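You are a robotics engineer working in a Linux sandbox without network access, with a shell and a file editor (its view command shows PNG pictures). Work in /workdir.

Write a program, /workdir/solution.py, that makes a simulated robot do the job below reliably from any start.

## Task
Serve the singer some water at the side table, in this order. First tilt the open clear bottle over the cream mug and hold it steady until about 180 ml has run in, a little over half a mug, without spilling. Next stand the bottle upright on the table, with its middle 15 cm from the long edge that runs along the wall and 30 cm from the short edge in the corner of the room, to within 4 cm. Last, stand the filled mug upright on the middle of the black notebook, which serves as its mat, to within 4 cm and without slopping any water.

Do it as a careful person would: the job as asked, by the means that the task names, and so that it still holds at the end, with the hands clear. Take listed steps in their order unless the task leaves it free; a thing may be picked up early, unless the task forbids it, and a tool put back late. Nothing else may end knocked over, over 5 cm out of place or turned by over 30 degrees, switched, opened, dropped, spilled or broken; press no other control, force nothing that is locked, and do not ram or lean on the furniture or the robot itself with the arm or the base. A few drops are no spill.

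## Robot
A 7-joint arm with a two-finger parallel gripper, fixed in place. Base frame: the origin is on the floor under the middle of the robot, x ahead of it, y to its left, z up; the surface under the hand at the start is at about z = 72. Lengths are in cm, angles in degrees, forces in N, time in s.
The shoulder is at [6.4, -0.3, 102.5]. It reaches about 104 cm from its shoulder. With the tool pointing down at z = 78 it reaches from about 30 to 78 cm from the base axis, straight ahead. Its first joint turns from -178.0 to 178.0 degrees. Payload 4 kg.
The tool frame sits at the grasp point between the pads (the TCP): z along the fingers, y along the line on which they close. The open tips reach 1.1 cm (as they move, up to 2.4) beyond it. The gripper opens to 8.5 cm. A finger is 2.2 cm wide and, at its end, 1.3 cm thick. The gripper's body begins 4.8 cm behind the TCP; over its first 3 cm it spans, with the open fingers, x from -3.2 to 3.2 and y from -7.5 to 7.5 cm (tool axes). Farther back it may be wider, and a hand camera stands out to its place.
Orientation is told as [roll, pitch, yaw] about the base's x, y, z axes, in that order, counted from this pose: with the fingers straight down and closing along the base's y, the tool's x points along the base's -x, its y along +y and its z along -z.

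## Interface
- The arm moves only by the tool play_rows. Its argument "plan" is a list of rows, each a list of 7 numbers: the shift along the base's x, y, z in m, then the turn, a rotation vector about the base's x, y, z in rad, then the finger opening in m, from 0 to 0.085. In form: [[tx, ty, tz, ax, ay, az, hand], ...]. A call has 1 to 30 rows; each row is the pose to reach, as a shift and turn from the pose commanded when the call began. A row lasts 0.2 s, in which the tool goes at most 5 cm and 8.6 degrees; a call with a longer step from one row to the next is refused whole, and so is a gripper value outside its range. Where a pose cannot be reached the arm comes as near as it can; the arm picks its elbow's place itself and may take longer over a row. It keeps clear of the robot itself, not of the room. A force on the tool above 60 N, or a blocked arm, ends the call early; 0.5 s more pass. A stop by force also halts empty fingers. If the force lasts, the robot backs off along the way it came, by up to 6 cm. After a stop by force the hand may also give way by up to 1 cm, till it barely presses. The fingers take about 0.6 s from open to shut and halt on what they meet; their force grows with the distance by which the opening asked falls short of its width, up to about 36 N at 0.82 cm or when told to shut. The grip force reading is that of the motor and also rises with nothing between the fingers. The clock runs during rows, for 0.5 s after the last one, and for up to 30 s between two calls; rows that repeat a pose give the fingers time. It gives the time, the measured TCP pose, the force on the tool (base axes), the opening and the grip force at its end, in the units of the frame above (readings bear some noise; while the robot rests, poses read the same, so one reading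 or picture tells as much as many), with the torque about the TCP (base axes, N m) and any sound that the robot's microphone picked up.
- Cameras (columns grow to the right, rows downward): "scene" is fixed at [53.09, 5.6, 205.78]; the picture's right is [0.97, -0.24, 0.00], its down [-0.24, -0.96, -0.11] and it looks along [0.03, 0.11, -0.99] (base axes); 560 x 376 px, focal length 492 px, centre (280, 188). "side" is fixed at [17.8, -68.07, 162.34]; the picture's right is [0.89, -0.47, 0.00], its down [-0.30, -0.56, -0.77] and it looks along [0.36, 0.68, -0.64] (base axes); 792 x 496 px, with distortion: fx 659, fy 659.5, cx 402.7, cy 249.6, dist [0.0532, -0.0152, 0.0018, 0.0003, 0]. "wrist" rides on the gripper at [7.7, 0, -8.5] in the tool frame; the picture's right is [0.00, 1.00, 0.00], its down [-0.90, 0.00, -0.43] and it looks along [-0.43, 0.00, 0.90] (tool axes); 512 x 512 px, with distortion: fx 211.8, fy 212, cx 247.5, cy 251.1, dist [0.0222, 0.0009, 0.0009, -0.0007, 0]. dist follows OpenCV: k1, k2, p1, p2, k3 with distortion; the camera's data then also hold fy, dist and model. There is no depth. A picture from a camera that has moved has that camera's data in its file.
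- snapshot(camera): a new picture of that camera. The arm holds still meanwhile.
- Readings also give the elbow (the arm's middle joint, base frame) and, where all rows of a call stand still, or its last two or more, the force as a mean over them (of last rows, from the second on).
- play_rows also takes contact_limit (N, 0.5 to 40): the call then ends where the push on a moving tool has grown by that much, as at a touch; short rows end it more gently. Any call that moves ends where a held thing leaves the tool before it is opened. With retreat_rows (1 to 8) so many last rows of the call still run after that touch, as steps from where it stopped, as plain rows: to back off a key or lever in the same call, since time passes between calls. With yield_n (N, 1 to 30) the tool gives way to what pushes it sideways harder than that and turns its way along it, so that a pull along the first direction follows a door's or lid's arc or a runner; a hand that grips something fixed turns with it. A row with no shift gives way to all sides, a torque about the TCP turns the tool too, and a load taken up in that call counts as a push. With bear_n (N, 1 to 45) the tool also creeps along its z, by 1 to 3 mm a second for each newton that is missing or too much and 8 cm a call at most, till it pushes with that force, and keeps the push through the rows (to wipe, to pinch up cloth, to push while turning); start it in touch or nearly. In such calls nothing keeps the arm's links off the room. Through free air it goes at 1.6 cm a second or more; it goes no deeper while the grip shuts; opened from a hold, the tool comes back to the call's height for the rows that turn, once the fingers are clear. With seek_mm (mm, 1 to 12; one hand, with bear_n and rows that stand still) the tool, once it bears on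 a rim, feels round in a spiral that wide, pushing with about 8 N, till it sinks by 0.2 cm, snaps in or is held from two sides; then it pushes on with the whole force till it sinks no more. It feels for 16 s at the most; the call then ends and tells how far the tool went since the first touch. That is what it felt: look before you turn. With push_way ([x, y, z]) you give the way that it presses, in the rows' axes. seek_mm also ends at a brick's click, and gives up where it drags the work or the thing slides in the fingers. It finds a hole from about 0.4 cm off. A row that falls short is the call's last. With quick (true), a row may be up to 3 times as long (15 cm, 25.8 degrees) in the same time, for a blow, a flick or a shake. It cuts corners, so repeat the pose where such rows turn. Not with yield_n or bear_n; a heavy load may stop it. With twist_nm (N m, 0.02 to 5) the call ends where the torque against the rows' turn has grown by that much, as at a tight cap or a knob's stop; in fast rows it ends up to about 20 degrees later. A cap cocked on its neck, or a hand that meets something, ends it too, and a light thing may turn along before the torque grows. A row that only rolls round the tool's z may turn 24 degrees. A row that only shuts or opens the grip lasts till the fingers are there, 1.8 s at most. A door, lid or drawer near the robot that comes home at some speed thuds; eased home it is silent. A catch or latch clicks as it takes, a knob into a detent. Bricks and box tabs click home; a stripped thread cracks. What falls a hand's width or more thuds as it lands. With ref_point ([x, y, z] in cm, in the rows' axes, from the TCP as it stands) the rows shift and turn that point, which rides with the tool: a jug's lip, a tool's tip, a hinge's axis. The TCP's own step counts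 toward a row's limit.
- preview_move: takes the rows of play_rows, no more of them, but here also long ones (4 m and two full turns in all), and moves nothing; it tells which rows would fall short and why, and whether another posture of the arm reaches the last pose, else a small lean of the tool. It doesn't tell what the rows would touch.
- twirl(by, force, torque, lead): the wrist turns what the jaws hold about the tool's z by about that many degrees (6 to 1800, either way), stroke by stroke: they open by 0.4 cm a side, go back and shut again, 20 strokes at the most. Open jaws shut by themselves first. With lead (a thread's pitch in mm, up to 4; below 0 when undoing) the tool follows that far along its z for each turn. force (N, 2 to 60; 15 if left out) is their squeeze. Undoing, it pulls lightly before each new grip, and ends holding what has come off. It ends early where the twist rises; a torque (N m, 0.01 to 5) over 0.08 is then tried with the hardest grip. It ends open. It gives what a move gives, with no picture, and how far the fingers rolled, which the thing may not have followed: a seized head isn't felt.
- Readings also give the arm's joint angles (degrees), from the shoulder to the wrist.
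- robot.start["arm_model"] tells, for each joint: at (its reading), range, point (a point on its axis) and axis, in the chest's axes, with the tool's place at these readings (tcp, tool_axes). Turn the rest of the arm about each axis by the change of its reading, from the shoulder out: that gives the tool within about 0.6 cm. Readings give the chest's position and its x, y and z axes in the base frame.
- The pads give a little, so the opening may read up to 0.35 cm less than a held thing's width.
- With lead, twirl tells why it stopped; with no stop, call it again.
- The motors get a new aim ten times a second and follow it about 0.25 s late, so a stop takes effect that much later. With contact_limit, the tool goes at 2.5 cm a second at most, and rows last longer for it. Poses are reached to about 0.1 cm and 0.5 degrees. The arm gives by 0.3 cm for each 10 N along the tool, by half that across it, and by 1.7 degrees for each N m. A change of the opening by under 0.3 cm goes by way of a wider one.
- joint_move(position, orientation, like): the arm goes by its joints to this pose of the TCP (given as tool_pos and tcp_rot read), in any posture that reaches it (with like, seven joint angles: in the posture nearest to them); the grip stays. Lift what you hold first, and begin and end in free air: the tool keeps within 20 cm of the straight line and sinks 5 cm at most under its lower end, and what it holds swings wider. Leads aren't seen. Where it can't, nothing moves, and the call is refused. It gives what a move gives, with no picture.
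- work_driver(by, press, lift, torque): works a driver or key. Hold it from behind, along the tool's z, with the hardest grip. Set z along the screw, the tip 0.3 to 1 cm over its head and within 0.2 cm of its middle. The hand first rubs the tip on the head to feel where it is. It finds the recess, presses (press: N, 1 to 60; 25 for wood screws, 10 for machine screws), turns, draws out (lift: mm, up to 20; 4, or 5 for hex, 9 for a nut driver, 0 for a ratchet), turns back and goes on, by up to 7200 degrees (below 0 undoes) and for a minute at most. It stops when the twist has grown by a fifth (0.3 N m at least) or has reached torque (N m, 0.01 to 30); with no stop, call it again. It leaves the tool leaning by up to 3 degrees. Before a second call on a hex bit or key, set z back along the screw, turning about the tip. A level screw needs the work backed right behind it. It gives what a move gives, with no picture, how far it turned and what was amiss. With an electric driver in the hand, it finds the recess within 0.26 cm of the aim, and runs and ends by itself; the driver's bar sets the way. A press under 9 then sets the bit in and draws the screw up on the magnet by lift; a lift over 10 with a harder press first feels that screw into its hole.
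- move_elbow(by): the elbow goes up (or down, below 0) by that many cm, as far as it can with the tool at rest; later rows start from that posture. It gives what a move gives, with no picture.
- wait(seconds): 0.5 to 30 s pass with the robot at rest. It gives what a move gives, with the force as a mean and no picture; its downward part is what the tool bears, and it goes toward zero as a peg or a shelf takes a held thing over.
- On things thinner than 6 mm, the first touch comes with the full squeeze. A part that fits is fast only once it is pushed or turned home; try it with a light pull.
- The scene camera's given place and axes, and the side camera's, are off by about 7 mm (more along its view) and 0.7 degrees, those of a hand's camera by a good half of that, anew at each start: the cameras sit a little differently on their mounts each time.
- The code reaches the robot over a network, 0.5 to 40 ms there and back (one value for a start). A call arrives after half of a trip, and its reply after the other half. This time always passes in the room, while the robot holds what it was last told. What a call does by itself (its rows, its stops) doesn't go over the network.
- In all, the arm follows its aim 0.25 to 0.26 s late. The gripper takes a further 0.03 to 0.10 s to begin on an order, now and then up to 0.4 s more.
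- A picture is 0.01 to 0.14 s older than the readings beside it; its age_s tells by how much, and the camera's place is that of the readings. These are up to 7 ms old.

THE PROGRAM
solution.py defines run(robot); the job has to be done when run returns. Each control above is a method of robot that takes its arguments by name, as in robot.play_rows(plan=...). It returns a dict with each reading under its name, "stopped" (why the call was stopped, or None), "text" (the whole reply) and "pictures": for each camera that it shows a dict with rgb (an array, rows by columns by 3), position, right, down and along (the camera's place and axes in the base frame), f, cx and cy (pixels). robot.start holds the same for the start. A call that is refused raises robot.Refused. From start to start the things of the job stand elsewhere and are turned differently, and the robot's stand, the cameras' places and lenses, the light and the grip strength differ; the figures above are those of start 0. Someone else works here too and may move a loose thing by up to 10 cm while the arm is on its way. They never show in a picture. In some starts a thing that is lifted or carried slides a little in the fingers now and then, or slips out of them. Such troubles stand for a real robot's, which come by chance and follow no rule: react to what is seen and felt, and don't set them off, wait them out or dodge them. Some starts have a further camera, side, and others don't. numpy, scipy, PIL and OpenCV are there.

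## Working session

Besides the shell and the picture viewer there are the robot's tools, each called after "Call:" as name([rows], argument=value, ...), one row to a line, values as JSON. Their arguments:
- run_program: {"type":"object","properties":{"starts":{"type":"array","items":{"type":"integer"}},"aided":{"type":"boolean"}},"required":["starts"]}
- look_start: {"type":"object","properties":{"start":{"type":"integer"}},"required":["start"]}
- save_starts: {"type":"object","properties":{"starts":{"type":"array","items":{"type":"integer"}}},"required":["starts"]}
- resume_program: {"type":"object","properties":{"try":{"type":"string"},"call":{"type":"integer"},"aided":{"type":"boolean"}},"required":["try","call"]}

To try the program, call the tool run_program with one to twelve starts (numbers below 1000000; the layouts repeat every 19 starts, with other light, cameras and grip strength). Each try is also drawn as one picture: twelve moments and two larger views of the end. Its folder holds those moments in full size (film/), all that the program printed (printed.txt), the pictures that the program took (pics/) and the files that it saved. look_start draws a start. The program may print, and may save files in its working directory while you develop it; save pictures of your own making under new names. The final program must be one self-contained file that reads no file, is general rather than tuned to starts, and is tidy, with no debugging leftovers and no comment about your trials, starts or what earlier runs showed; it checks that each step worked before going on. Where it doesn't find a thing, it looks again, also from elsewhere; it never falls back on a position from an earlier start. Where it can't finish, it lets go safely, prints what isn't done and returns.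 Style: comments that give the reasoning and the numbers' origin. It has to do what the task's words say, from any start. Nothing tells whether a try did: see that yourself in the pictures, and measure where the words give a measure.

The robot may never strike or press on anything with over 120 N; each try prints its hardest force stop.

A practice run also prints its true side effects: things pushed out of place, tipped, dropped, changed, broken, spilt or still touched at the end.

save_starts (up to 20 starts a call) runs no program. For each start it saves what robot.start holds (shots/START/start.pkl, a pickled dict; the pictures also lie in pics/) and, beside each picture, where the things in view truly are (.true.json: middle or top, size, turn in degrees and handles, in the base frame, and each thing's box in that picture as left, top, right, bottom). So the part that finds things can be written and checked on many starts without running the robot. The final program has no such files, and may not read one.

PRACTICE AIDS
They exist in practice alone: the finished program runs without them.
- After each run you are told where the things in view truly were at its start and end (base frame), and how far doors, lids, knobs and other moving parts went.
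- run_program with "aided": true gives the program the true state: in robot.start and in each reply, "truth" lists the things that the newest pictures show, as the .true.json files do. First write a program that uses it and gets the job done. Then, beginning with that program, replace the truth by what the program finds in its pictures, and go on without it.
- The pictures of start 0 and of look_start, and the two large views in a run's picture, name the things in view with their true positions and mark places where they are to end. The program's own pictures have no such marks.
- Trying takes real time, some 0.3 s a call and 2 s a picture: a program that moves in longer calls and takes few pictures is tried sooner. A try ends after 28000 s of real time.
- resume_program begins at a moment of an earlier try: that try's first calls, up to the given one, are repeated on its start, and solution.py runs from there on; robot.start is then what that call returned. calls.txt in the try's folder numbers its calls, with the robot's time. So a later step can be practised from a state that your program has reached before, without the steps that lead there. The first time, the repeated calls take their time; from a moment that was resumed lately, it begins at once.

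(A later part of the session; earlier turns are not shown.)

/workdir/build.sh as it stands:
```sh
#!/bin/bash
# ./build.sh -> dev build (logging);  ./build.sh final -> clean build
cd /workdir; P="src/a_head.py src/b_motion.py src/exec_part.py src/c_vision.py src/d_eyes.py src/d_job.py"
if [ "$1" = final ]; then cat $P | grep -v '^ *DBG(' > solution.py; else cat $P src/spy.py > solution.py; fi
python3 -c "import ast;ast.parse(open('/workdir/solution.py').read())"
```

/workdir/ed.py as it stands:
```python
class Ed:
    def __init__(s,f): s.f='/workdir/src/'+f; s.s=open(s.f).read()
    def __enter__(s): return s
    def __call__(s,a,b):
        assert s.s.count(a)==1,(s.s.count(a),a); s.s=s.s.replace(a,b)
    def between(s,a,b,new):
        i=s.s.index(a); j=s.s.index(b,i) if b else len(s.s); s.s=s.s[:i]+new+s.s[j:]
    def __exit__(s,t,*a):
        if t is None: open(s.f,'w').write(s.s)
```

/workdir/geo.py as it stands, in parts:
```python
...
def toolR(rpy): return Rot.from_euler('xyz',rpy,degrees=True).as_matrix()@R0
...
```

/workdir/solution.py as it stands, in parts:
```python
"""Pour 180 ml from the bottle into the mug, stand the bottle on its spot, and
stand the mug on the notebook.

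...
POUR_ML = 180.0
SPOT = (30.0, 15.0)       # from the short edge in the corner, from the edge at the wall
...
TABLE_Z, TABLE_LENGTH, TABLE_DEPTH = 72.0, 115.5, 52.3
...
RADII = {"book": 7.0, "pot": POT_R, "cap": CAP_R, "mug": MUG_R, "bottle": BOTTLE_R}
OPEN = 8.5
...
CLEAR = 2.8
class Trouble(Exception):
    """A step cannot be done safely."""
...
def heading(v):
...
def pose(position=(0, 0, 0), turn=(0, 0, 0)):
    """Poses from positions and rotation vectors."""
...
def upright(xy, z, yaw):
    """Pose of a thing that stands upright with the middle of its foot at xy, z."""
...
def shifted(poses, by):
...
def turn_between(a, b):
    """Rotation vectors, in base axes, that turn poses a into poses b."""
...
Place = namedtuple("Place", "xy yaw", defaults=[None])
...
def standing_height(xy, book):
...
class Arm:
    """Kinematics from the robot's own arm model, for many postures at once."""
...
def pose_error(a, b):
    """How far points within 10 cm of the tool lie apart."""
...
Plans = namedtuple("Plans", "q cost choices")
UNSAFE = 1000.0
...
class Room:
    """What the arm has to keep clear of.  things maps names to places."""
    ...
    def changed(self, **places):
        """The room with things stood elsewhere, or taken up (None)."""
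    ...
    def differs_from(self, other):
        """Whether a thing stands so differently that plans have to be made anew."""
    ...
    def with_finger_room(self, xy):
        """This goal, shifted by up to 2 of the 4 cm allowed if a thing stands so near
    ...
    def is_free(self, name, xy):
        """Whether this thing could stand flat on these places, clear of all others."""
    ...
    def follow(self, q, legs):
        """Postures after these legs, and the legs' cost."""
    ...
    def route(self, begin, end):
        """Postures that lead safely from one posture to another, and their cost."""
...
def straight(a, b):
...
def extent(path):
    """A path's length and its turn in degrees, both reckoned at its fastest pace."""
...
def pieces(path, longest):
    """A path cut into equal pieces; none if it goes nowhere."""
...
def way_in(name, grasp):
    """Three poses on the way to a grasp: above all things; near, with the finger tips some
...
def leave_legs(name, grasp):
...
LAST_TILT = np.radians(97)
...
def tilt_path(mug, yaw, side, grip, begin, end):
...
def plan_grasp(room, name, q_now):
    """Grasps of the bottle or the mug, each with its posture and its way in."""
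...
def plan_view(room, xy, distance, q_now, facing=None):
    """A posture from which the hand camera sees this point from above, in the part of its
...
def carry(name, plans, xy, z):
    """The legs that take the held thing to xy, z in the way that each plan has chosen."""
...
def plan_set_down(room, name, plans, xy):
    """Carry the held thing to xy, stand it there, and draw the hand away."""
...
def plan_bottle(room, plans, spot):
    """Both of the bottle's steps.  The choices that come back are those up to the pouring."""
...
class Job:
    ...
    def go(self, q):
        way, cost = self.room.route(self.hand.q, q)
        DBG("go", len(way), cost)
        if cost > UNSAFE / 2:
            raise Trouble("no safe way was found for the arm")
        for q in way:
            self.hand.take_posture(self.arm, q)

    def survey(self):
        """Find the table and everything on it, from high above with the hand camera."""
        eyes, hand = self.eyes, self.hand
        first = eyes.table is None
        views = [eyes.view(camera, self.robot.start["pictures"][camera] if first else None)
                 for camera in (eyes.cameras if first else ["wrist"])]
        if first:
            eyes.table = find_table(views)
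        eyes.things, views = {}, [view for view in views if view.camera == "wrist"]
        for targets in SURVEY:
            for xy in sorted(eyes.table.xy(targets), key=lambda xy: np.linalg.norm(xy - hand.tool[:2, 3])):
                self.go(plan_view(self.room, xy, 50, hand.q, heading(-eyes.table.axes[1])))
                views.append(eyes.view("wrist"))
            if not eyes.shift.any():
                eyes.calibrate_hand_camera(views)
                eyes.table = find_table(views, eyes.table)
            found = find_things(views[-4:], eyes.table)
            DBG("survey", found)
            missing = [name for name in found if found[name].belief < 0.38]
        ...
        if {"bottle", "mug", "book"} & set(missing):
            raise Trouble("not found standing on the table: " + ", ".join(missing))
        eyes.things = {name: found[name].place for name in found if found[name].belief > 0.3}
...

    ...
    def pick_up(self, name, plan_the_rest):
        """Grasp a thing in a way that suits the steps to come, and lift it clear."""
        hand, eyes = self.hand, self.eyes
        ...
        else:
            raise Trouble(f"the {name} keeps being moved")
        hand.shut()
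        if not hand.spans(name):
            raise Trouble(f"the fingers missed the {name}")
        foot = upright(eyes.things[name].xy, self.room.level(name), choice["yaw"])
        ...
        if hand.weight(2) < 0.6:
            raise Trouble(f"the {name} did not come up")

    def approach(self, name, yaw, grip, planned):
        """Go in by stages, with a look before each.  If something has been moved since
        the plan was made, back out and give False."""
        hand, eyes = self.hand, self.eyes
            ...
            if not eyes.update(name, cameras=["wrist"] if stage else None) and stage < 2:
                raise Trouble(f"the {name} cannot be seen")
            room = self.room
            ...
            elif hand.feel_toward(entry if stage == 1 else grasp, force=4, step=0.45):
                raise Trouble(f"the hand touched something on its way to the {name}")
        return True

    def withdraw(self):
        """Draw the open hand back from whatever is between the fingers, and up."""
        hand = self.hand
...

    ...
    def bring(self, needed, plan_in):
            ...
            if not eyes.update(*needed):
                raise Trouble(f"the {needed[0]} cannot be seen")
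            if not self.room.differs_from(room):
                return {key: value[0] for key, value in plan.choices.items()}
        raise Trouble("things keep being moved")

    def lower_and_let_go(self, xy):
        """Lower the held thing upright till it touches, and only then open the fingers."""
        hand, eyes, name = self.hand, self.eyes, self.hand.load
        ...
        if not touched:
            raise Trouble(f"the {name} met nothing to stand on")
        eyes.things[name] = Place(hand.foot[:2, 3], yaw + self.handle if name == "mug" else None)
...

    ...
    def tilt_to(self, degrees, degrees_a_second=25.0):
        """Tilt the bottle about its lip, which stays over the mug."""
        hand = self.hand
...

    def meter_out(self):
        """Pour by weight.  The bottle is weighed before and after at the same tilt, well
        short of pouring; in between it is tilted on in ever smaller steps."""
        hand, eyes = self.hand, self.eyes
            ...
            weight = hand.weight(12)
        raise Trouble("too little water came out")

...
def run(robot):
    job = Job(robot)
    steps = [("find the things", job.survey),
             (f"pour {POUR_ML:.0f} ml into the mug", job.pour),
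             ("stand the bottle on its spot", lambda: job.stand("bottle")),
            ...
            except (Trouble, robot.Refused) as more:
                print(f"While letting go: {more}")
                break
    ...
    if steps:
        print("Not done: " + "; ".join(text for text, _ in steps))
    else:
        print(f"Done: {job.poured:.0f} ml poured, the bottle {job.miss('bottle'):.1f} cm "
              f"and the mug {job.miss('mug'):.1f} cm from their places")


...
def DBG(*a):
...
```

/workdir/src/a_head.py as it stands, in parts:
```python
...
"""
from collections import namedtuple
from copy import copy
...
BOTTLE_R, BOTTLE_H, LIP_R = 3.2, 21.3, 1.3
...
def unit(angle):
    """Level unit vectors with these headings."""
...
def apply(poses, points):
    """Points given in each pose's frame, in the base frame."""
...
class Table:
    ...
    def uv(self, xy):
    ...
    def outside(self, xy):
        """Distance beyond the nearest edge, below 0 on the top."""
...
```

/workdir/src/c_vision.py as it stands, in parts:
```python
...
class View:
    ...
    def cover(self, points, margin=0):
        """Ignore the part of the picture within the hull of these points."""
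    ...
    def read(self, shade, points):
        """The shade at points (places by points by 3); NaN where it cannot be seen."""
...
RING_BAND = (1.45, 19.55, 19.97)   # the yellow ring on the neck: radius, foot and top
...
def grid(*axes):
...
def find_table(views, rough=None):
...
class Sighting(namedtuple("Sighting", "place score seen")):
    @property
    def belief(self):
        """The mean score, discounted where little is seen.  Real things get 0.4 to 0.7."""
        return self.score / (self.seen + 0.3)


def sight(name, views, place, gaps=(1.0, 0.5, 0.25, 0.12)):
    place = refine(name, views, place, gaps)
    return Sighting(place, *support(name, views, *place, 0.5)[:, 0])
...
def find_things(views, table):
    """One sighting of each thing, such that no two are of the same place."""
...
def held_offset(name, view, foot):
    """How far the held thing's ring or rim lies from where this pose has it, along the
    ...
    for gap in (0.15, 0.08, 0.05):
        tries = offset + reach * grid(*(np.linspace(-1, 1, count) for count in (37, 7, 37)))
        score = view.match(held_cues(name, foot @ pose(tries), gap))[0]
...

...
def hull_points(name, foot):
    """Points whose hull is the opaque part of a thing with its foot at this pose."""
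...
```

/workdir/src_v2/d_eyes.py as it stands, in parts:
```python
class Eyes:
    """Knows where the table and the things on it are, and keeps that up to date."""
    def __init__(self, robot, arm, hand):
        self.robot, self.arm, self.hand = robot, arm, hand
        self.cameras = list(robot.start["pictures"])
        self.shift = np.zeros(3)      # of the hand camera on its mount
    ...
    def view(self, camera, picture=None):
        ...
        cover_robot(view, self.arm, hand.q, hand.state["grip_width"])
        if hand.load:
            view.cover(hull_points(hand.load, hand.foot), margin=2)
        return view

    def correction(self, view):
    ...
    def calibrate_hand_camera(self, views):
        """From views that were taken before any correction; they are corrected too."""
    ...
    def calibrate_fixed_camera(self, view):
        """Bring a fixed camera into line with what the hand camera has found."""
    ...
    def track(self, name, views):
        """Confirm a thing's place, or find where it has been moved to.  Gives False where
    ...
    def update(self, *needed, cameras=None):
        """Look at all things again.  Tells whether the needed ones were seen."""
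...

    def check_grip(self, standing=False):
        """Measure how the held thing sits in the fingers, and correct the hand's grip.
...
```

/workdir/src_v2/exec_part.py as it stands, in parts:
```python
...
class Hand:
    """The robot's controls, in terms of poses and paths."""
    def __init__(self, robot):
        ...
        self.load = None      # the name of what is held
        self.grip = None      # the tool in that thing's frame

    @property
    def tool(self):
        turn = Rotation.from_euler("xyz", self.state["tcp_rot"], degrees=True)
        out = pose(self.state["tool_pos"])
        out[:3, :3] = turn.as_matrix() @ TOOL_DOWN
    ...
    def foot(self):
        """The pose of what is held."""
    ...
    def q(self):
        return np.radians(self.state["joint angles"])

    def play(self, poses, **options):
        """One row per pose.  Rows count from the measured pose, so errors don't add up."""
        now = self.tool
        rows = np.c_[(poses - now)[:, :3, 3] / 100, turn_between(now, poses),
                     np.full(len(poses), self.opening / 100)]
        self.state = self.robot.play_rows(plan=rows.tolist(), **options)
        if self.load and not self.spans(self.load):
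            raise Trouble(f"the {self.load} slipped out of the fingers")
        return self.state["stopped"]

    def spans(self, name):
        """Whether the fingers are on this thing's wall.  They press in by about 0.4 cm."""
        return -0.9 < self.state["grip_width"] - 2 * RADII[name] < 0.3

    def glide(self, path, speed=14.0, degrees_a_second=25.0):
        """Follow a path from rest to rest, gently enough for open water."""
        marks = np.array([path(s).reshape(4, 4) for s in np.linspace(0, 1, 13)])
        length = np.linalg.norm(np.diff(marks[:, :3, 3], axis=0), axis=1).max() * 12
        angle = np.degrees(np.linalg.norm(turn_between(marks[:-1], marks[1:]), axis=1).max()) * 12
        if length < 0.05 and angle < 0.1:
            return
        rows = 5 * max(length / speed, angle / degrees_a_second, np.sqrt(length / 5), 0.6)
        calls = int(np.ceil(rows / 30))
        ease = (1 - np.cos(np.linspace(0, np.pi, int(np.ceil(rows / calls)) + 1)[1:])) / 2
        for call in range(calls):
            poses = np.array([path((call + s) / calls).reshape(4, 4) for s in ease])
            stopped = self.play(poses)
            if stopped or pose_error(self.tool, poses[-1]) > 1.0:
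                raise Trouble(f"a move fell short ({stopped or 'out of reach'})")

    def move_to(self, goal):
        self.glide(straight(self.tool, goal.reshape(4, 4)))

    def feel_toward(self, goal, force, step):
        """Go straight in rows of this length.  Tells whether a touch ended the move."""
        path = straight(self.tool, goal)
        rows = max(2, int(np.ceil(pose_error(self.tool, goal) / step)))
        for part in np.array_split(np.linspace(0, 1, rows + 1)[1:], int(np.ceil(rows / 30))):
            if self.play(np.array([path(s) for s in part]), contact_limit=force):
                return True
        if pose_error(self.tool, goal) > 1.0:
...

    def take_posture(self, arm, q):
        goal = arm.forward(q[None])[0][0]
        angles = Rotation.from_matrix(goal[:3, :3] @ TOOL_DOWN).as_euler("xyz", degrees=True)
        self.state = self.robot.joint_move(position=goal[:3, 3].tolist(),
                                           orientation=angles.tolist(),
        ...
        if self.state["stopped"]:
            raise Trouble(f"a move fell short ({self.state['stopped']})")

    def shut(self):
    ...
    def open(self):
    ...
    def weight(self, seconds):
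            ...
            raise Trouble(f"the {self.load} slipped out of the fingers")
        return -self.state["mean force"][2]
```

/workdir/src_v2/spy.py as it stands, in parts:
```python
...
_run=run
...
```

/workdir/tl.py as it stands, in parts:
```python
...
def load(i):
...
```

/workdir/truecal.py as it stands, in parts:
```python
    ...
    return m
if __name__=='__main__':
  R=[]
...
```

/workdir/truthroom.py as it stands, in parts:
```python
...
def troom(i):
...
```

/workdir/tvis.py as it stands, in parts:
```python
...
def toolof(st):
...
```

```bash
cd /workdir && export OMP_NUM_THREADS=1; cat > p2.py <<'E'
from ed import Ed
with Ed('c_vision.py') as e:
    e('for count in (37, 7, 37)','for count in (31, 5, 29)')
with Ed('exec_part.py') as e:
    e('''        self.grip = None      # the tool in that thing's frame
''','''        self.grip = None      # the tool in that thing's frame
        self.first_grip = None
''')
    e('''    @property
    def q(self):''','''    @property
    def slide(self):
        """How far what is held has moved in the fingers; a turn of 8 degrees counts as 1.2."""
        return max(self.grip[2, 3] - self.first_grip[2, 3],
                   8.5 * np.linalg.norm(turn_between(self.grip, self.first_grip)))

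    @property
    def q(self):''')
    e.between('    def play(','    def take_posture','''    def play(self, poses, **options):
        """One row per pose.  Rows count from the measured pose, so errors don't add up."""
        now = self.tool
        rows = np.c_[(poses - now)[:, :3, 3] / 100, turn_between(now, poses),
                     np.full(len(poses), self.opening / 100)]
        self.state = self.robot.play_rows(plan=rows.tolist(), **options)
        self.check_hold()
        return self.state["stopped"]

    def check_hold(self):
        if self.load and not self.spans(self.load):
            name, self.load = self.load, None
            raise Trouble(f"the {name} slipped out of the fingers")

    def spans(self, name):
        """Whether the fingers are on this thing's wall.  They press in by about 0.4 cm."""
        return -0.9 < self.state["grip_width"] - 2 * RADII[name] < 0.3

    def settle_at(self, goal):
        """A load that comes or goes bends the arm by up to 1 cm.  Make up for that."""
        goal = goal.reshape(4, 4)
        if 0.6 < pose_error(self.tool, goal) < 1.8:
            self.play(np.array([goal] * 3))
        if pose_error(self.tool, goal) > 1.0:
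            raise Trouble("a move fell short")

    def glide(self, path, speed=14.0, degrees_a_second=25.0):
        """Follow a path from rest to rest, gently enough for open water."""
        self.come_to(path(0))
        length, degrees = extent(path)
        if length < 0.25 and degrees < 0.1:
            return
        rows = 5 * max(length / speed, degrees / degrees_a_second, np.sqrt(length / 5), 0.6)
        calls = int(np.ceil(rows / 30))
        ease = (1 - np.cos(np.linspace(0, np.pi, int(np.ceil(rows / calls)) + 1)[1:])) / 2
        for call in range(calls):
            poses = np.array([path((call + s) / calls).reshape(4, 4) for s in ease])
            if self.play(poses):
                raise Trouble(f"a move was {self.state['stopped']}")
            self.settle_at(poses[-1])

    def move_to(self, goal):
        self.glide(straight(self.tool, goal.reshape(4, 4)))

    def come_to(self, goal):
        if pose_error(self.tool, goal) > 0.5:
            self.move_to(goal)

    def feel_along(self, path, force=1.0, step=0.5):
        """Follow a path slowly, in rows of this length, and tell whether that was cut short
        by a change of force.  A touch does that, and so does a load that the table takes over."""
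        self.come_to(path(0))
        length, degrees = extent(path)
        rows = int(np.ceil(max(2, length / step, degrees / 3)))
        for marks in np.array_split(np.linspace(0, 1, rows + 1)[1:], int(np.ceil(rows / 30))):
            if self.play(np.array([path(s).reshape(4, 4) for s in marks]), contact_limit=force):
                return True
        self.settle_at(path(1))
        return False

    def feel_toward(self, goal, **options):
        return self.feel_along(straight(self.tool, goal), **options)

''')
    e('''            raise Trouble(f"a move fell short ({self.state['stopped']})")''','''            raise Trouble(f"a move was {self.state['stopped']}")''')
    e('''        if self.load and not self.spans(self.load):
            raise Trouble(f"the {self.load} slipped out of the fingers")
        return -self''','''        self.check_hold()
        return -self''')
with Ed('d_eyes.py') as e:
    e('''        if hand.load:
            view.cover(hull_points(hand.load, hand.foot), margin=2)
        return view
''','''        if hand.load:
            view.cover(hull_points(hand.load, hand.foot), margin=2)
        return view
''')
    s=open('src/d_eyes.py').read()
    e(s[s.index('    def check_grip('):],'''    def grip_offset(self):
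        """How far the held thing's ring or rim has moved forward and up from where the
        hand's grip has it; None if the picture doesn't show it."""
        view = self.view("wrist")
        view.covered[:] = 0
        (forward, _, up), score = held_offset(self.hand.load, view, self.hand.foot)
        DBG("grip", forward, up, score)
        return np.array([forward, up]) if score > 0.27 else None

    def check_grip(self):
        """Bring the hand's grip up to date.  Tells whether the held thing was seen."""
        hand, offset = self.hand, self.grip_offset()
        if offset is None:
            return False
        # What is less than the measuring error is left alone.
        forward, up = offset * (np.abs(offset).max() > 0.3)
        if hand.load == "mug":
            change = pose((forward, 0, up))
        else:
            # The bottle's neck is far from the pads; it goes sideways by a turn about them.
            pads = pose(hand.grip[:3, 3])
            lever = RING_BAND[1] + up - pads[2, 3]
            turn = np.arctan2(forward, lever)
            change = (pads @ pose(turn=(0, turn, 0)) @ np.linalg.inv(pads)
                      @ pose((0, 0, np.hypot(forward, lever) - lever + up)))
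        hand.grip = np.linalg.inv(change) @ hand.grip
        DBG("held", hand.grip[:3, 3], np.degrees(np.arcsin(-hand.grip[2, 2])))
        return True
''')
E
python3 p2.py; cat > src/d_job.py <<'E'


# ------------------------------------------------------------------ the job
ML_WEIGHT = 0.00981
ENOUGH_ML = POUR_ML - 14      # three times the error of weighing
# Near level, each degree of tilt lets 0.23 N of water out of this bottle, and at
# 97.4 degrees that line comes to no weight at all.  Both were weighed in the hand.
WEIGHT_A_DEGREE, EMPTY_DEGREES = 0.23, 97.4
# Of the 4 cm allowed, this much may be used.  The rest is for the error of the pictures,
# and for the handle, by which the mug's middle may be taken to lie 1.9 cm off its axis.
NEAR_ENOUGH = {"bottle": 2.8, "mug": 2.0}
# Places over the table to look at: two that cover it, then others if something is missing.
SURVEY = [[(30, 18), (85, 18)], [(55, 30), (15, 30)], [(100, 35), (60, 12)]]


class Job:
    def __init__(self, robot):
        self.robot, self.arm, self.hand = robot, Arm(robot.start), Hand(robot)
        self.eyes = Eyes(robot, self.arm, self.hand)
        self.surveyed = False
        self.handle = 0.0                    # its heading in the frame of the held mug
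        self.aim, self.tilt = None, 0.0      # the pouring's heading and side; degrees
        self.full_weight, self.poured = None, 0.0

    @property
    def room(self):
        return Room(self.arm, self.eyes.table, dict(self.eyes.things))

    def goal(self, name):
        return self.eyes.table.xy(SPOT) if name == "bottle" else self.eyes.things["book"].xy

    def miss(self, name):
        """How far a thing stands from its goal."""
        if name not in self.eyes.things:
            return np.inf
        return np.linalg.norm(self.eyes.things[name].xy - self.goal(name))

    def steps_left(self):
        """What is still to do, in its order, by what has last been seen and weighed."""
        steps = [("find the things", self.survey, self.surveyed),
                 (f"pour {POUR_ML:.0f} ml into the mug", self.pour, self.poured > ENOUGH_ML),
                 ("stand the bottle on its spot", lambda: self.stand("bottle"),
                  self.miss("bottle") < NEAR_ENOUGH["bottle"]),
                 ("stand the mug on the notebook", lambda: self.stand("mug"),
                  self.miss("mug") < NEAR_ENOUGH["mug"])]
        return [(text, step) for text, step, done in steps if not done]

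    # ---- getting about with an empty hand
    def go(self, goal):
        """Take a posture, in hops so short that the robot's own way hardly differs from
        the one that has been checked.  A hop that it refuses is left out, or asked again."""
        way, cost = self.room.route(self.hand.q, goal)
        DBG("go", len(way), cost)
        if cost > UNSAFE / 2:
            raise Trouble("no safe way was found for the arm")
        for end in way:
            begin = self.hand.q
            hops = int(np.abs(end - begin).max() / np.radians(50)) + 1
            for q in np.linspace(begin, end, hops + 1)[1:]:
                try:
                    self.hand.take_posture(self.arm, q)
                except self.robot.Refused:
                    DBG("REFUSED", np.degrees(self.hand.q), np.degrees(q))
                    if np.allclose(q, end):
                        self.hand.take_posture(self.arm, q)

    def survey(self):
        """Find the table and everything on it, from high above with the hand camera."""
        eyes, hand = self.eyes, self.hand
        first = eyes.table is None
        views = [eyes.view(camera, self.robot.start["pictures"][camera] if first else None)
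                 for camera in (eyes.cameras if first else ["wrist"])]
        if first:
            eyes.table = find_table(views)
        eyes.things, views = {}, [view for view in views if view.camera == "wrist"]
        for targets in SURVEY:
            for xy in sorted(eyes.table.xy(targets), key=lambda xy: np.linalg.norm(xy - hand.tool[:2, 3])):
                self.go(plan_view(self.room, xy, 50, hand.q, heading(-eyes.table.axes[1])))
                views.append(eyes.view("wrist"))
            if not eyes.shift.any():
                eyes.calibrate_hand_camera(views)
                eyes.table = find_table(views, eyes.table)
            found = find_things(views[-4:], eyes.table)
            DBG("survey", found)
            missing = [name for name in found if found[name].belief < 0.38]
            if not missing:
                break
        if {"bottle", "mug", "book"} & set(missing):
            raise Trouble("not found standing on the table: " + ", ".join(missing))
        eyes.things = {name: found[name].place for name in found if found[name].belief > 0.3}
        eyes.track("mug", views[-4:])
        for camera in set(eyes.cameras) - {"wrist", *eyes.corrections}:
            eyes.calibrate_fixed_camera(eyes.view(camera))
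        self.surveyed = True

    # ---- picking up
    def pick_up(self, name, plan_the_rest):
        """Grasp a thing in a way that suits the steps to come, and lift it clear."""
        hand, eyes = self.hand, self.eyes
        for _ in range(5):
            room = self.room
            cleared = room.changed(**{name: None})
            plan = plan_the_rest(cleared, plan_grasp(room, name, hand.q),
                                 cleared.with_finger_room(self.goal(name)))
            choice = {key: value[0] for key, value in plan.choices.items()}
            DBG("plan", name, plan.cost, {k: v for k, v in choice.items() if np.ndim(v) == 0})
            grip, yaw = choice["grip"], choice["yaw"]
            if name == "bottle":
                # Its ring will be at the picture's very top, so the camera's true height counts.
                grip = shifted(grip, (0, 0, -grip[2, :3] @ eyes.shift))
            self.go(choice["q_above"])
            if self.approach(name, yaw, grip, room):
                break
        else:
            raise Trouble(f"the {name} keeps being moved")
        hand.shut()
        if not hand.spans(name):
            raise Trouble(f"the fingers missed the {name}")

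        level, place = self.room.level(name), eyes.things.pop(name)
        self.handle = (place.yaw or 0.0) - yaw
        # The pads have centred it between them.  How deep it sits there shows in a picture.
        hand.load, hand.grip = name, np.linalg.inv(upright(hand.tool[:2, 3], level, yaw)) @ hand.tool
        offset = eyes.grip_offset()
        if offset is not None and abs(offset[1]) < 0.6:
            hand.grip = shifted(hand.grip, (-offset[0], 0, 0))
        hand.first_grip = hand.grip
        hand.move_to(shifted(hand.tool, (0, 0, TABLE_Z + CLEAR - level)))
        if hand.weight(1) < 0.7:
            raise Trouble(f"the {name} did not come up")

    def approach(self, name, yaw, grip, planned):
        """Go in by stages, with a look before each.  If something has been moved since
        the plan was made, back out and give False."""
        hand, eyes = self.hand, self.eyes
        for stage in range(3):
            # At the entry, much of the thing is out of the picture or behind the fingers.
            if not eyes.update(name, cameras=["wrist"] if stage else None) and stage < 2:
                raise Trouble(f"the {name} cannot be seen")
            room = self.room
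            if room.differs_from(planned):
                self.withdraw()
                return False
            grasp = upright(room.things[name].xy, room.level(name), yaw) @ grip
            above, near, entry = way_in(name, grasp)
            self.way_out.append((above, near, entry)[stage])
            # The bottle would tip at a push of 1 N.  The mug only just fits between the pads,
            # which may nudge it into line.
            if stage == 0:
                hand.move_to(near)
            elif hand.feel_toward((entry, grasp)[stage - 1], force=1.0 if name == "bottle" else 4.0):
                raise Trouble(f"the hand touched something on its way to the {name}")
        return True

    def withdraw(self):
        """Draw the open hand back from whatever is between the fingers, and up."""
        while self.way_out:
            self.hand.move_to(self.way_out.pop())

    # ---- carrying
    def held_plans(self):
        choices = dict(foot=self.hand.foot, grip=self.hand.grip, handle=np.array(self.handle))
        return Plans(self.hand.q[None], np.zeros(1), {k: v[None] for k, v in choices.items()})

    def look(self, *needed):
        """Look at the room, and last of all at what is held, which must not have slid."""
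        if not self.eyes.update(*needed):
            raise Trouble(f"the {needed[0]} cannot be seen")
        self.eyes.check_grip()
        if self.hand.slide > 1.2:
            raise Trouble(f"the {self.hand.load} has slid in the fingers")
        return self.room

    def bring(self, plan_in, *needed):
        """Carry the held thing to the place that plan_in(room) gives with its plan, and
        plan anew whenever something has been moved.  Gives the plan's choices."""
        room = self.look()
        for _ in range(5):
            plan, xy = plan_in(room)
            DBG("carry", plan.cost, {k: v for k, v in plan.choices.items() if np.ndim(v) == 1})
            if self.carry_out(plan, xy, room) and not self.look(*needed).differs_from(room):
                return {key: value[0] for key, value in plan.choices.items()}
            room = self.room
        raise Trouble("things keep being moved")

    def carry_out(self, plan, xy, planned):
        """Go by feel, and look every 10 cm, so that a thing that slides down is not dragged
        over the table.  Tells whether the room stayed as planned."""
        hand = self.hand
        up, over, down = carry(hand.load, plan, xy, TABLE_Z + CLEAR)
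        to_foot = np.linalg.inv(plan.choices["grip"][0])
        hand.glide(up.path)
        for piece in pieces(over.path, 10) + pieces(down.path, 10):
            if self.look().differs_from(planned):
                return False
            if hand.feel_along(lambda s: piece(s) @ to_foot @ hand.grip):
                raise Trouble(f"the {hand.load} slid down or met something")
        return True

    def lower_and_let_go(self):
        """Lower the held thing upright till it touches, and only then open the fingers."""
        hand, name = self.hand, self.hand.load
        xy, yaw = hand.foot[:2, 3], heading(hand.foot[:2, 0])
        level = standing_height(xy, self.eyes.things["book"])
        # Rows of 0.12 cm: the stop comes 0.25 s late, which then presses with under 10 N.
        touched = hand.feel_along(lambda s, top=hand.foot[2, 3]: upright(
            xy, top + s * (level - 2 - top), yaw) @ hand.grip, force=2.5, step=0.12)
        DBG("touch", touched, hand.foot[2, 3] - level, hand.state["force"])
        if not touched:
            raise Trouble(f"the {name} met nothing to stand on")
        self.eyes.things[name] = Place(xy, yaw + self.handle if name == "mug" else None)
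        hand.open()
        self.way_out = list(way_in(name, hand.tool))
        self.withdraw()

    def stand(self, name):
        """Stand the bottle or the mug on its goal, and see where it has come to stand."""
        def plan_in(room):
            xy = room.with_finger_room(self.goal(name))
            return plan_set_down(room, name, self.held_plans(), xy), xy

        if self.hand.load != name:
            self.pick_up(name, lambda room, plans, xy: plan_set_down(room, name, plans, xy))
        self.bring(plan_in, *(["book"] if name == "mug" else []))
        self.lower_and_let_go()
        if not self.eyes.update(name):
            raise Trouble(f"the {name} cannot be seen")

    # ---- pouring
    def pour(self):
        def plan_in(room):
            plan = plan_bottle(room, self.held_plans(), room.with_finger_room(self.goal("bottle")))
            return plan, plan.choices["beside"][0, :2, 3]

        if self.hand.load != "bottle":
            self.pick_up("bottle", plan_bottle)
        choice = self.bring(plan_in, "mug")
        self.aim, self.mug = (choice["end_yaw"], choice["side"]), self.eyes.things["mug"].xy
        self.meter_out()
        self.tilt_to(0)

    def tilt_to(self, degrees, degrees_a_second=25.0):
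        """Tilt the bottle about its lip, which stays over the mug."""
        path = tilt_path(self.mug, *self.aim, self.hand.grip, *np.radians([self.tilt, degrees]))
        self.hand.glide(path, degrees_a_second=degrees_a_second)
        self.tilt = degrees

    def meter_out(self):
        """Pour by weight.  The bottle is weighed before and after at the same tilt, well
        short of pouring; in between it is tilted on in ever smaller steps."""
        hand = self.hand
        resting = EMPTY_DEGREES - hand.weight(2) / WEIGHT_A_DEGREE - 14
        self.tilt_to(resting)
        weight = hand.weight(12)
        self.full_weight = self.full_weight or weight
        wanted = self.full_weight - POUR_ML * ML_WEIGHT
        for _ in range(3):
            self.poured = (self.full_weight - weight) / ML_WEIGHT
            DBG("poured", self.poured, weight)
            if self.poured > ENOUGH_ML:
                return
            if np.linalg.norm(self.look().things["mug"].xy - self.mug) > 1:
                raise Trouble("the mug is no longer under the bottle")
            self.tilt_to(EMPTY_DEGREES - weight / WEIGHT_A_DEGREE - 2, 8)
            while True:
                weight = hand.weight(2 if weight - wanted > 0.9 else 5)
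                DBG("tilt", self.tilt, weight)
                # Some 0.14 N more runs out before the flow has died down.
                if weight - wanted < 0.14 or self.tilt > np.degrees(LAST_TILT):
                    break
                offset = self.eyes.grip_offset()
                if offset is not None and np.abs(offset).max() > 1.2:
                    raise Trouble("the bottle has slid in the fingers")
                self.tilt_to(self.tilt + np.clip(0.45 * (weight - wanted) / WEIGHT_A_DEGREE, 0.3, 2))
            self.tilt_to(resting)
            weight = hand.weight(12)
        raise Trouble("too little water came out")

    # ---- when a step has gone wrong
    def nearest_free_place(self, room):
        """A plan to stand the held thing where it is, or else as near as can be."""
        name, here = self.hand.load, self.hand.foot[:2, 3]
        steps = np.arange(-20, 21.0, 2)
        xy = here + np.array(sorted(grid(steps, steps), key=np.linalg.norm))
        for spot in xy[room.is_free(name, xy)][:60:6]:
            try:
                return plan_set_down(room, name, self.held_plans(), spot), spot
            except Trouble:
                continue
        raise Trouble("no free place was found")

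    def let_go_safely(self):
        """Stand whatever is still held on a free place, and clear the hand."""
        hand = self.hand
        self.surveyed = False
        if hand.load and self.tilt:
            self.tilt_to(self.tilt - 12)      # that stops the flow
            self.eyes.check_grip()
            self.tilt_to(0)
        self.tilt = 0.0
        for _ in range(3):
            if hand.load:
                self.eyes.check_grip()
                hand.first_grip = hand.grip
                try:
                    if not self.can_let_go_here():
                        self.bring(self.nearest_free_place)
                    break
                except Trouble as trouble:
                    print(f"While making room to let go: {trouble}")
        if hand.load:
            self.lower_and_let_go()
        else:
            if hand.opening < OPEN:
                self.way_out = list(way_in("mug", hand.tool))
                hand.open()
            self.withdraw()

    def can_let_go_here(self):
        hand, room = self.hand, self.room
        name, xy = hand.load, hand.foot[:2, 3]
        after = room.changed(**{name: Place(xy)})
        grasp = upright(xy[None], after.level(name), heading(hand.foot[:2, 0])) @ hand.grip
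        return (room.is_free(name, xy[None])[0]
                and after.follow(hand.q[None], leave_legs(name, grasp))[1][0] < 20)


def run(robot):
    job = Job(robot)
    # Three steps and a survey do the job.  Each setback adds a survey and another try.
    for _ in range(24):
        if not job.steps_left():
            print(f"Done: {job.poured:.0f} ml poured, the bottle {job.miss('bottle'):.1f} cm "
                  f"and the mug {job.miss('mug'):.1f} cm from their places")
            return
        text, step = job.steps_left()[0]
        try:
            step()
        except (Trouble, robot.Refused) as trouble:
            print(f"While trying to {text}: {trouble}")
            try:
                job.let_go_safely()
            except (Trouble, robot.Refused) as more:
                print(f"While letting go: {more}")
                break
    print("Not done: " + "; ".join(text for text, _ in job.steps_left()))
E
python3 - <<'E'
from ed import Ed
with Ed('d_job.py') as e:
    e('''        self.aim, self.tilt = None, 0.0      # the pouring's heading and side; degrees
''','''        self.way_out = []                    # poses that lead the open hand clear, last first
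        self.aim, self.tilt = None, 0.0      # the pouring's place, heading and side; degrees
''')
    e('''self.aim, self.mug = (choice["end_yaw"], choice["side"]), self.eyes.things["mug"].xy''','''self.aim = self.eyes.things["mug"].xy, choice["end_yaw"], choice["side"]''')
    e('tilt_path(self.mug, *self.aim,','tilt_path(*self.aim,'); e('.xy - self.mug) > 1','.xy - self.aim[0]) > 1')
E
./build.sh; python3 -m pyflakes solution.py 2>&1 | head
```

```text
python3.13: No module named pyflakes
```

```bash
cd /workdir && export OMP_NUM_THREADS=1; python3 - <<'E'
import pickle,numpy as np
from ov1 import *
from scipy.spatial.transform import Rotation as Ro
for s in (39,43,50):
    log=pickle.load(open(f'runs/010_start{s}/log.pkl','rb')); cmd=None; print(s)
    for i,(n,kw,r) in enumerate(log):
        if n=='joint_move':
            cmd=S.pose(kw['position']); cmd[:3,:3]=toolR(kw['orientation'])
        if n=='play_rows':
            row=np.array(kw['plan'][-1]); cmd=cmd.copy(); cmd[:3,3]+=row[:3]*100; cmd[:3,:3]=Ro.from_rotvec(row[3:6]).as_matrix()@cmd[:3,:3]
            T=toolof(r)
            if r['stopped']: break
            if i>30 and i<54: print(' ',i,len(kw['plan']),(T-cmd)[:3,3],np.degrees(S.turn_between(cmd,T)),'row',np.degrees(np.linalg.norm(row[3:6])).round(2))
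E
```

```text
39
  32 14 [-0.02 -0.06  0.  ] [-0.15 -0.13  0.06] row 68.61
  38 8 [-0.03  0.05  0.05] [ 0.27  0.14 -0.19] row 12.99
  40 3 [0.03 0.07 0.02] [ 0.04  0.13 -0.  ] row 2.49
  42 3 [-0.02  0.01  0.04] [ 0.06 -0.31  0.11] row 1.76
  44 3 [ 0.01 -0.03  0.06] [ 0.23 -0.01 -0.11] row 1.89
  46 3 [0.03 0.05 0.06] [ 0.05 -0.23  0.05] row 2.23
  48 3 [-0.    0.    0.01] [ 0.03  0.09 -0.25] row 0.89
  50 3 [-0.06 -0.01  0.04] [-0.05  0.14  0.04] row 0.75
  52 3 [-0.03 -0.01  0.05] [ 0.16 -0.12 -0.17] row 0.38
43
  32 14 [0.   0.   0.06] [ 0.13  0.01 -0.14] row 69.36
  38 8 [ 0.06  0.   -0.01] [-0.18  0.12 -0.16] row 12.83
  40 3 [-0.01 -0.    0.02] [ 0.09 -0.01  0.09] row 1.86
  42 3 [-0.   -0.03 -0.01] [ 0.03 -0.09 -0.18] row 2.16
  44 3 [-0.02  0.04 -0.05] [ 0.13  0.05 -0.1 ] row 1.95
  46 3 [0.04 0.   0.02] [ 0.04  0.17 -0.12] row 2.13
  48 3 [-0.07  0.03  0.04] [ 0.13  0.05 -0.15] row 1.27
  50 3 [-0.04  0.02  0.06] [-0.22  0.02 -0.15] row 0.65
  52 5 [-0.08 -0.06  0.05] [-0.01 -0.14 -0.02] row 22.13
50
  32 3 [ 0.03 -0.08  0.02] [-0.1  -0.24 -0.19] row 1.13
  33 14 [-0.02 -0.03  0.01] [0.13 0.04 0.  ] row 68.56
  39 8 [-0.12 -0.01 -0.01] [ 0.18  0.12 -0.02] row 12.84
  41 3 [-0.05  0.03 -0.01] [ 0.04 -0.09 -0.14] row 1.92
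  43 3 [ 0.02 -0.03 -0.01] [0.11 0.05 0.07] row 1.96
  45 3 [-0.01 -0.03  0.02] [-0.09  0.01  0.05] row 2.13
  47 3 [-0.04 -0.05 -0.06] [ 0.   0.2 -0. ] row 1.83
  49 3 [-0.05  0.01 -0.02] [ 0.16  0.2  -0.08] row 1.36
  51 3 [-0.02 -0.01 -0.05] [ 0.24 -0.16 -0.1 ] row 0.85
  53 3 [-0.04 -0.01 -0.03] [-0.03 -0.06 -0.14] row 0.68
```

```bash
cd /workdir && export OMP_NUM_THREADS=1; cat > p3.py <<'E'
from ed import Ed
with Ed('exec_part.py') as e:
    e('''        self.first_grip = None
''','''        self.first_grip = None
        self.commanded = self.tool
''')
    e.between('    def play(','    def glide','''    def play(self, poses, **options):
        """One row per pose.  Tells whether the call was stopped."""
        rows = np.c_[(poses - self.commanded)[:, :3, 3] / 100, turn_between(self.commanded, poses),
                     np.full(len(poses), self.opening / 100)]
        reply = self.robot.play_rows(plan=rows.tolist(), **options)
        self.take_reply(reply, poses[-1])
        return bool(reply["stopped"])

    def take_reply(self, reply, goal):
        """Keep the readings of a call, and make sure that it went as it should."""
        narrowed, self.state = self.state["grip_width"] - reply["grip_width"], reply
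        # A push of 20 N would bend the arm by less than this.
        short = pose_error(self.tool, goal) > 1.0
        self.commanded = self.tool if short or reply["stopped"] else goal
        if self.load and narrowed > 0.5:
            name = self.load
            # The thinnest part that the fingers could still hold is the bottle's neck.
            if reply["grip_width"] < 1.5 * LIP_R:
                self.load = None
            raise Trouble(f"the {name} slipped in the fingers")
        if short and not reply["stopped"]:
            raise Trouble("a move fell short")

    def spans(self, name):
        """Whether the fingers are on this thing's wall.  They press in by about 0.4 cm."""
        return -0.9 < self.state["grip_width"] - 2 * RADII[name] < 0.3

''')
    e('''            self.settle_at(poses[-1])
''','')
    e('''        self.settle_at(path(1))
''','')
    e('''        self.glide(straight(self.tool, goal.reshape(4, 4)))''','''        self.glide(straight(self.commanded, goal.reshape(4, 4)))''')
    e('''        if pose_error(self.tool, goal) > 0.5:
            self.move_to(goal)''','''        if pose_error(self.commanded, goal) > 0.5:
            self.move_to(goal)''')
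    e('straight(self.tool, goal), **options','straight(self.commanded, goal), **options')
    s=open('src/exec_part.py').read()
    e(s[s.index('        self.state = self.robot.joint_move('):],'''        self.take_reply(self.robot.joint_move(position=goal[:3, 3].tolist(), orientation=angles.tolist(),
                                              like=np.degrees(q).tolist()), goal)
        if self.state["stopped"]:
            raise Trouble(f"a move was {self.state['stopped']}")

    def shut(self):
        self.opening = 0.0
        self.play(np.array([self.commanded] * 3))

    def open(self):
        self.load, self.opening = None, OPEN
        self.play(np.array([self.commanded] * 3))

    def weight(self, seconds):
        """The downward force on the tool, as a mean over this time.  Its noise is about
        0.13 N in a mean over 1 s, and falls with the root of the time."""
        self.take_reply(self.robot.wait(seconds=seconds), self.commanded)
        return -self.state["mean force"][2]
''')
with Ed('d_job.py') as e:
    e('''        touched = hand.feel_along(lambda s, top=hand.foot[2, 3]: upright(
            xy, top + s * (level - 2 - top), yaw) @ hand.grip, force=2.5, step=0.12)
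''','''        begin, end = upright(xy, [top, min(top, level) - 2], yaw) @ hand.grip
        touched = hand.feel_along(straight(begin, end), force=2.5, step=0.12)
''')
    e('''        xy, yaw = hand.foot[:2, 3], heading(hand.foot[:2, 0])
        level =''','''        xy, top, yaw = hand.foot[:2, 3], hand.foot[2, 3], heading(hand.foot[:2, 0])
        level =''')
    s=open('src/d_job.py').read()
    e.between('        for _ in range(3):\n            if hand.load:','    def can_let_go_here','''        if hand.load:
            self.find_room_to_let_go()
        if hand.load:
            self.lower_and_let_go()
        elif hand.opening < OPEN:
            self.way_out = list(way_in("mug", hand.tool))
            hand.open()
        self.withdraw()

    def find_room_to_let_go(self):
        """Take the held thing, as it now sits in the fingers, to where it can be let go."""
        hand = self.hand
        for _ in range(3):
            try:
                self.eyes.check_grip()
                hand.first_grip = hand.grip
                if not self.can_let_go_here():
                    self.bring(self.nearest_free_place)
                return
            except Trouble as trouble:
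                print(f"While finding room to let go: {trouble}")
                if not hand.load:
                    return

''')
    e(s[s.index('def run(robot):'):],'''def run(robot):
    job, tries = Job(robot), Counter()
    while job.steps_left():
        text, step = job.steps_left()[0]
        # Every setback leads to a new survey, so only its failures count against that.
        tries[text] += 1
        if tries[text] > 6:
            break
        try:
            step()
            if step == job.survey:
                del tries[text]
        except (Trouble, robot.Refused) as trouble:
            print(f"While trying to {text}: {trouble}")
            try:
                job.let_go_safely()
            except (Trouble, robot.Refused) as more:
                print(f"While letting go: {more}")
                break
    if job.steps_left():
        print("Not done: " + "; ".join(text for text, _ in job.steps_left()))
    else:
        print(f"Done: {job.poured:.0f} ml poured, the bottle {job.miss('bottle'):.1f} cm "
              f"and the mug {job.miss('mug'):.1f} cm from their places")
''')
with Ed('a_head.py') as e:
    e('from collections import namedtuple','from collections import Counter, namedtuple')
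E
python3 p3.py; ./build.sh; cat > fake.py <<'E'
# kinematic dry run with a truth-fed Eyes: checks the control flow without the simulator
import sys,pickle,numpy as np, solution as S, time
from truthroom import troom
from scipy.spatial.transform import Rotation as Ro
np.set_printoptions(precision=2,suppress=True,linewidth=200)
class Refused(Exception): pass
class Fake:
    Refused=Refused
    def __init__(s,start,room,events):
        s.start=start; s.arm=room.arm; s.table=room.table; s.things=dict(room.things); s.q=np.radians(start['joint angles']); s.cmd=s.arm.forward(s.q[None])[0][0]
        s.w=8.5; s.load=None; s.clock=0; s.water=3.19; s.events=events; s.carried=0; s.calls=0; s.minrisk=0; s.start={**start,**s.reply()}; s.poured=0
    def reply(s,stopped=None):
        T=s.arm.forward(s.q[None])[0][0]; s.T=T; W=0
        if s.load:
            foot=T@np.linalg.inv(s.grip); W=(s.water if s.load=='bottle' else 4.6)*(foot[2,3]>s.level(foot)+.05 or foot[2,2]<.9)
        return {'tool_pos':T[:3,3],'tcp_rot':Ro.from_matrix(T[:3,:3]@S.TOOL_DOWN).as_euler('xyz',degrees=True),'joint angles':np.degrees(s.q),'grip_width':s.w,'stopped':stopped,'clock':s.clock,'force':[0,0,-W],'mean force':[0,0,-W+np.random.normal(0,.04)]}
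    def level(s,foot): return S.standing_height(foot[:2,3],s.things['book'])
    def wait(s,seconds): s.clock+=seconds; return s.reply()
    def joint_move(s,position,orientation,like):
        s.q=np.radians(like); s.cmd=s.arm.forward(s.q[None])[0][0]; s.clock+=3; s.event('joint'); return s.reply()
    def event(s,kind):
        for ev in s.events: ev(s,kind)
    def play_rows(s,plan,contact_limit=None):
        assert 1<=len(plan)<=30; base=s.cmd.copy(); prev=np.zeros(7); s.calls+=1
        for row in np.array(plan):
            d=np.linalg.norm(row[:3]-prev[:3])*100; a=np.degrees((Ro.from_rotvec(row[3:6])*Ro.from_rotvec(prev[3:6]).inv()).magnitude()); prev=row
            assert d<=5 and a<=8.6,(d,a)
            s.clock+=max(.2,d/2.5 if contact_limit else 0)
            s.cmd=S.shifted(base,row[:3]*100); s.cmd[:3,:3]=Ro.from_rotvec(row[3:6]).as_matrix()@base[:3,:3]
            s.q=s.arm.approach(s.q[None],s.cmd[None],4)[0]; T=s.arm.forward(s.q[None])[0][0]
            if row[6]>.08:
                if s.load:
                    foot=T@np.linalg.inv(s.grip); assert abs(foot[2,3]-s.level(foot))<.4 and foot[2,2]>.99,('dropped',foot)
                    s.things[s.load]=S.Place(foot[:2,3],S.heading(foot[:2,0])+s.hy); s.load=None
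                s.w=8.5
            elif s.w>8.4:
                n=min(('bottle','mug'),key=lambda n:np.linalg.norm(s.things[n].xy-T[:2,3])); p=s.things[n]
                if np.linalg.norm(p.xy-T[:2,3])<1:
                    yaw=S.heading(np.cross(T[:3,1],(0,0,-1))); s.hy=(p.yaw or 0)-yaw
                    s.grip=np.linalg.inv(S.upright(p.xy,S.standing_height(p.xy,s.things['book']),yaw))@T; s.load=n; s.w=2*S.RADII[n]-.3; del s.things[n]; s.carried=0
                else: s.w=0
            if s.load:
                s.carried+=d; s.T=T; s.event('carry'); foot=T@np.linalg.inv(s.grip); tilt=np.degrees(np.arccos(min(1,foot[2,2])))
                if s.load=='bottle' and (97.4-tilt)*.23<s.water:
                    lip=S.apply(foot,np.array([[0,0,21.3]]))[0]; assert np.linalg.norm(lip[:2]-s.things['mug'].xy)<3,'spill'
                    s.poured+=(s.water-(97.4-tilt)*.23)/.00981; s.water=(97.4-tilt)*.23
                if contact_limit and foot[2,3]<s.level(foot)+.02 and tilt<20: return s.reply('touch')
        s.clock+=.5; return s.reply()
def patch(F):
    def update(self,*needed,cameras=None):
        self.things={k:F.things[k] for k in self.things}; return True
    def grip_offset(self):
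        true=F.T@np.linalg.inv(F.grip); h=9.5 if F.load=='mug' else 19.55
        return (S.apply(np.linalg.inv(self.hand.foot)@true,np.array([[0,0,h]]))[0]-(0,0,h))[[0,2]]
    def survey(self):
        e=self.eyes; e.table=F.table; e.things={}
        for xy in sorted(e.table.xy(S.SURVEY[0]),key=lambda xy:np.linalg.norm(xy-self.hand.tool[:2,3])): self.go(S.plan_view(self.room,xy,50,self.hand.q,S.heading(-e.table.axes[1])))
        e.things=dict(F.things); self.surveyed=True
    S.Eyes.update=update; S.Eyes.grip_offset=grip_offset; S.Job.survey=survey
def slip(name,after):
    st={'done':False}
    def ev(s,kind):
        if kind=='carry' and s.load==name and s.carried>after and not st['done']:
            foot=s.T@np.linalg.inv(s.grip); st['done']=True
            s.grip=S.shifted(s.grip,(0,0,min(3,foot[2,3]-s.level(foot)) if foot[2,2]>.95 else 2)); print('  SLIP',name,round(after),end=';')
    return ev
def move(name,t,rng):
    st={'done':False}
    def ev(s,kind):
        if s.clock>t and name in s.things and not st['done']:
            st['done']=True; T=s.arm.forward(s.q[None])[0][0]
            for _ in range(200):
                p=s.things[name]; xy=p.xy+rng.uniform(5,10)*S.unit(rng.uniform(0,7)); r={**S.RADII,'book':11}
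                if s.table.outside(xy)<-r[name]+(3 if name=='book' else -1) and all(np.linalg.norm(xy-o.xy)>r[name]+r[k]+2 for k,o in s.things.items() if k!=name) and (T[2,3]>95 or np.linalg.norm(T[:2,3]-xy)>18):
                    s.things[name]=S.Place(xy,p.yaw and p.yaw+rng.normal(0,.3)); print('  MOVE',name,(s.table.uv(xy)).round(),end=';'); return
    return ev
if __name__=='__main__':
    import io,contextlib
    for seed in range(int(sys.argv[1]),int(sys.argv[2])):
        rng=np.random.default_rng(seed); start,room=troom(seed%19); ev=[]
        if seed>=19:
            ev=[slip('bottle',rng.uniform(1,70)),slip('mug',rng.uniform(1,60)),move(rng.choice(['bottle','mug','book','pot']),rng.uniform(7,16),rng)]
        F=Fake(start,room,ev); patch(F); t=time.time(); lines=[]; S.DBG=lambda *a:lines.append(a); buf=io.StringIO()
        with contextlib.redirect_stdout(buf):
            try: S._run(F)
            except Exception:
                import traceback; print(traceback.format_exc()[-900:])
        costs=[(round(float(np.ravel(a[1 if a[0]=='carry' else 2])[0])),'H' if a[-1]['height']>76 else '') for a in lines if a[0] in('carry','plan')]
        out=buf.getvalue().replace('While trying to ','').replace('\n',' | ')
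        for a,b in(('pour 180 ml into the mug','P'),('stand the bottle on its spot','B'),('stand the mug on the notebook','M'),('slid down or met something','touch'),(' from their places',''),('has slid in the fingers','slid')): out=out.replace(a,b)
        print(seed,out,f'true {F.poured:.0f}',' '.join(f'{c}{h}' for c,h in costs),f't{F.clock:.0f} cpu{time.time()-t:.0f}',flush=True)
E
python3 fake.py 0 2; python3 fake.py 19 22
```

```text
0 Done: 174 ml poured, the bottle 0.0 cm and the mug 0.0 cm |  true 172 11 7 1 8 2 t195 cpu11
1 P: too little water came out | Done: 168 ml poured, the bottle 0.0 cm and the mug 0.0 cm |  true 166 53 40 52 47 43H 5 2 t307 cpu19
19   MOVE mug [47. 40.];  SLIP bottle 30;B: the bottle touch |   SLIP mug 56;Done: 178 ml poured, the bottle 0.0 cm and the mug 0.0 cm |  true 168 15 9 5 9 5 14 1 t242 cpu14
20   MOVE pot [48. 12.];  SLIP bottle 20;P: the bottle slid | P: too little water came out | P: too little water came out |   SLIP mug 28;M: the mug touch | Done: 167 ml poured, the bottle 0.0 cm and the mug 0.0 cm |  true 164 22 18 28 19 25 20 27 21 12 5 2 3 1 t574 cpu44
21   MOVE mug [16. 18.];  SLIP bottle 55;B: the bottle touch |   SLIP mug 37;M: the mug touch | Done: 174 ml poured, the bottle 2.0 cm and the mug 0.0 cm |  true 173 35 30 23 30 25 20 12 5 1 t284 cpu25
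```

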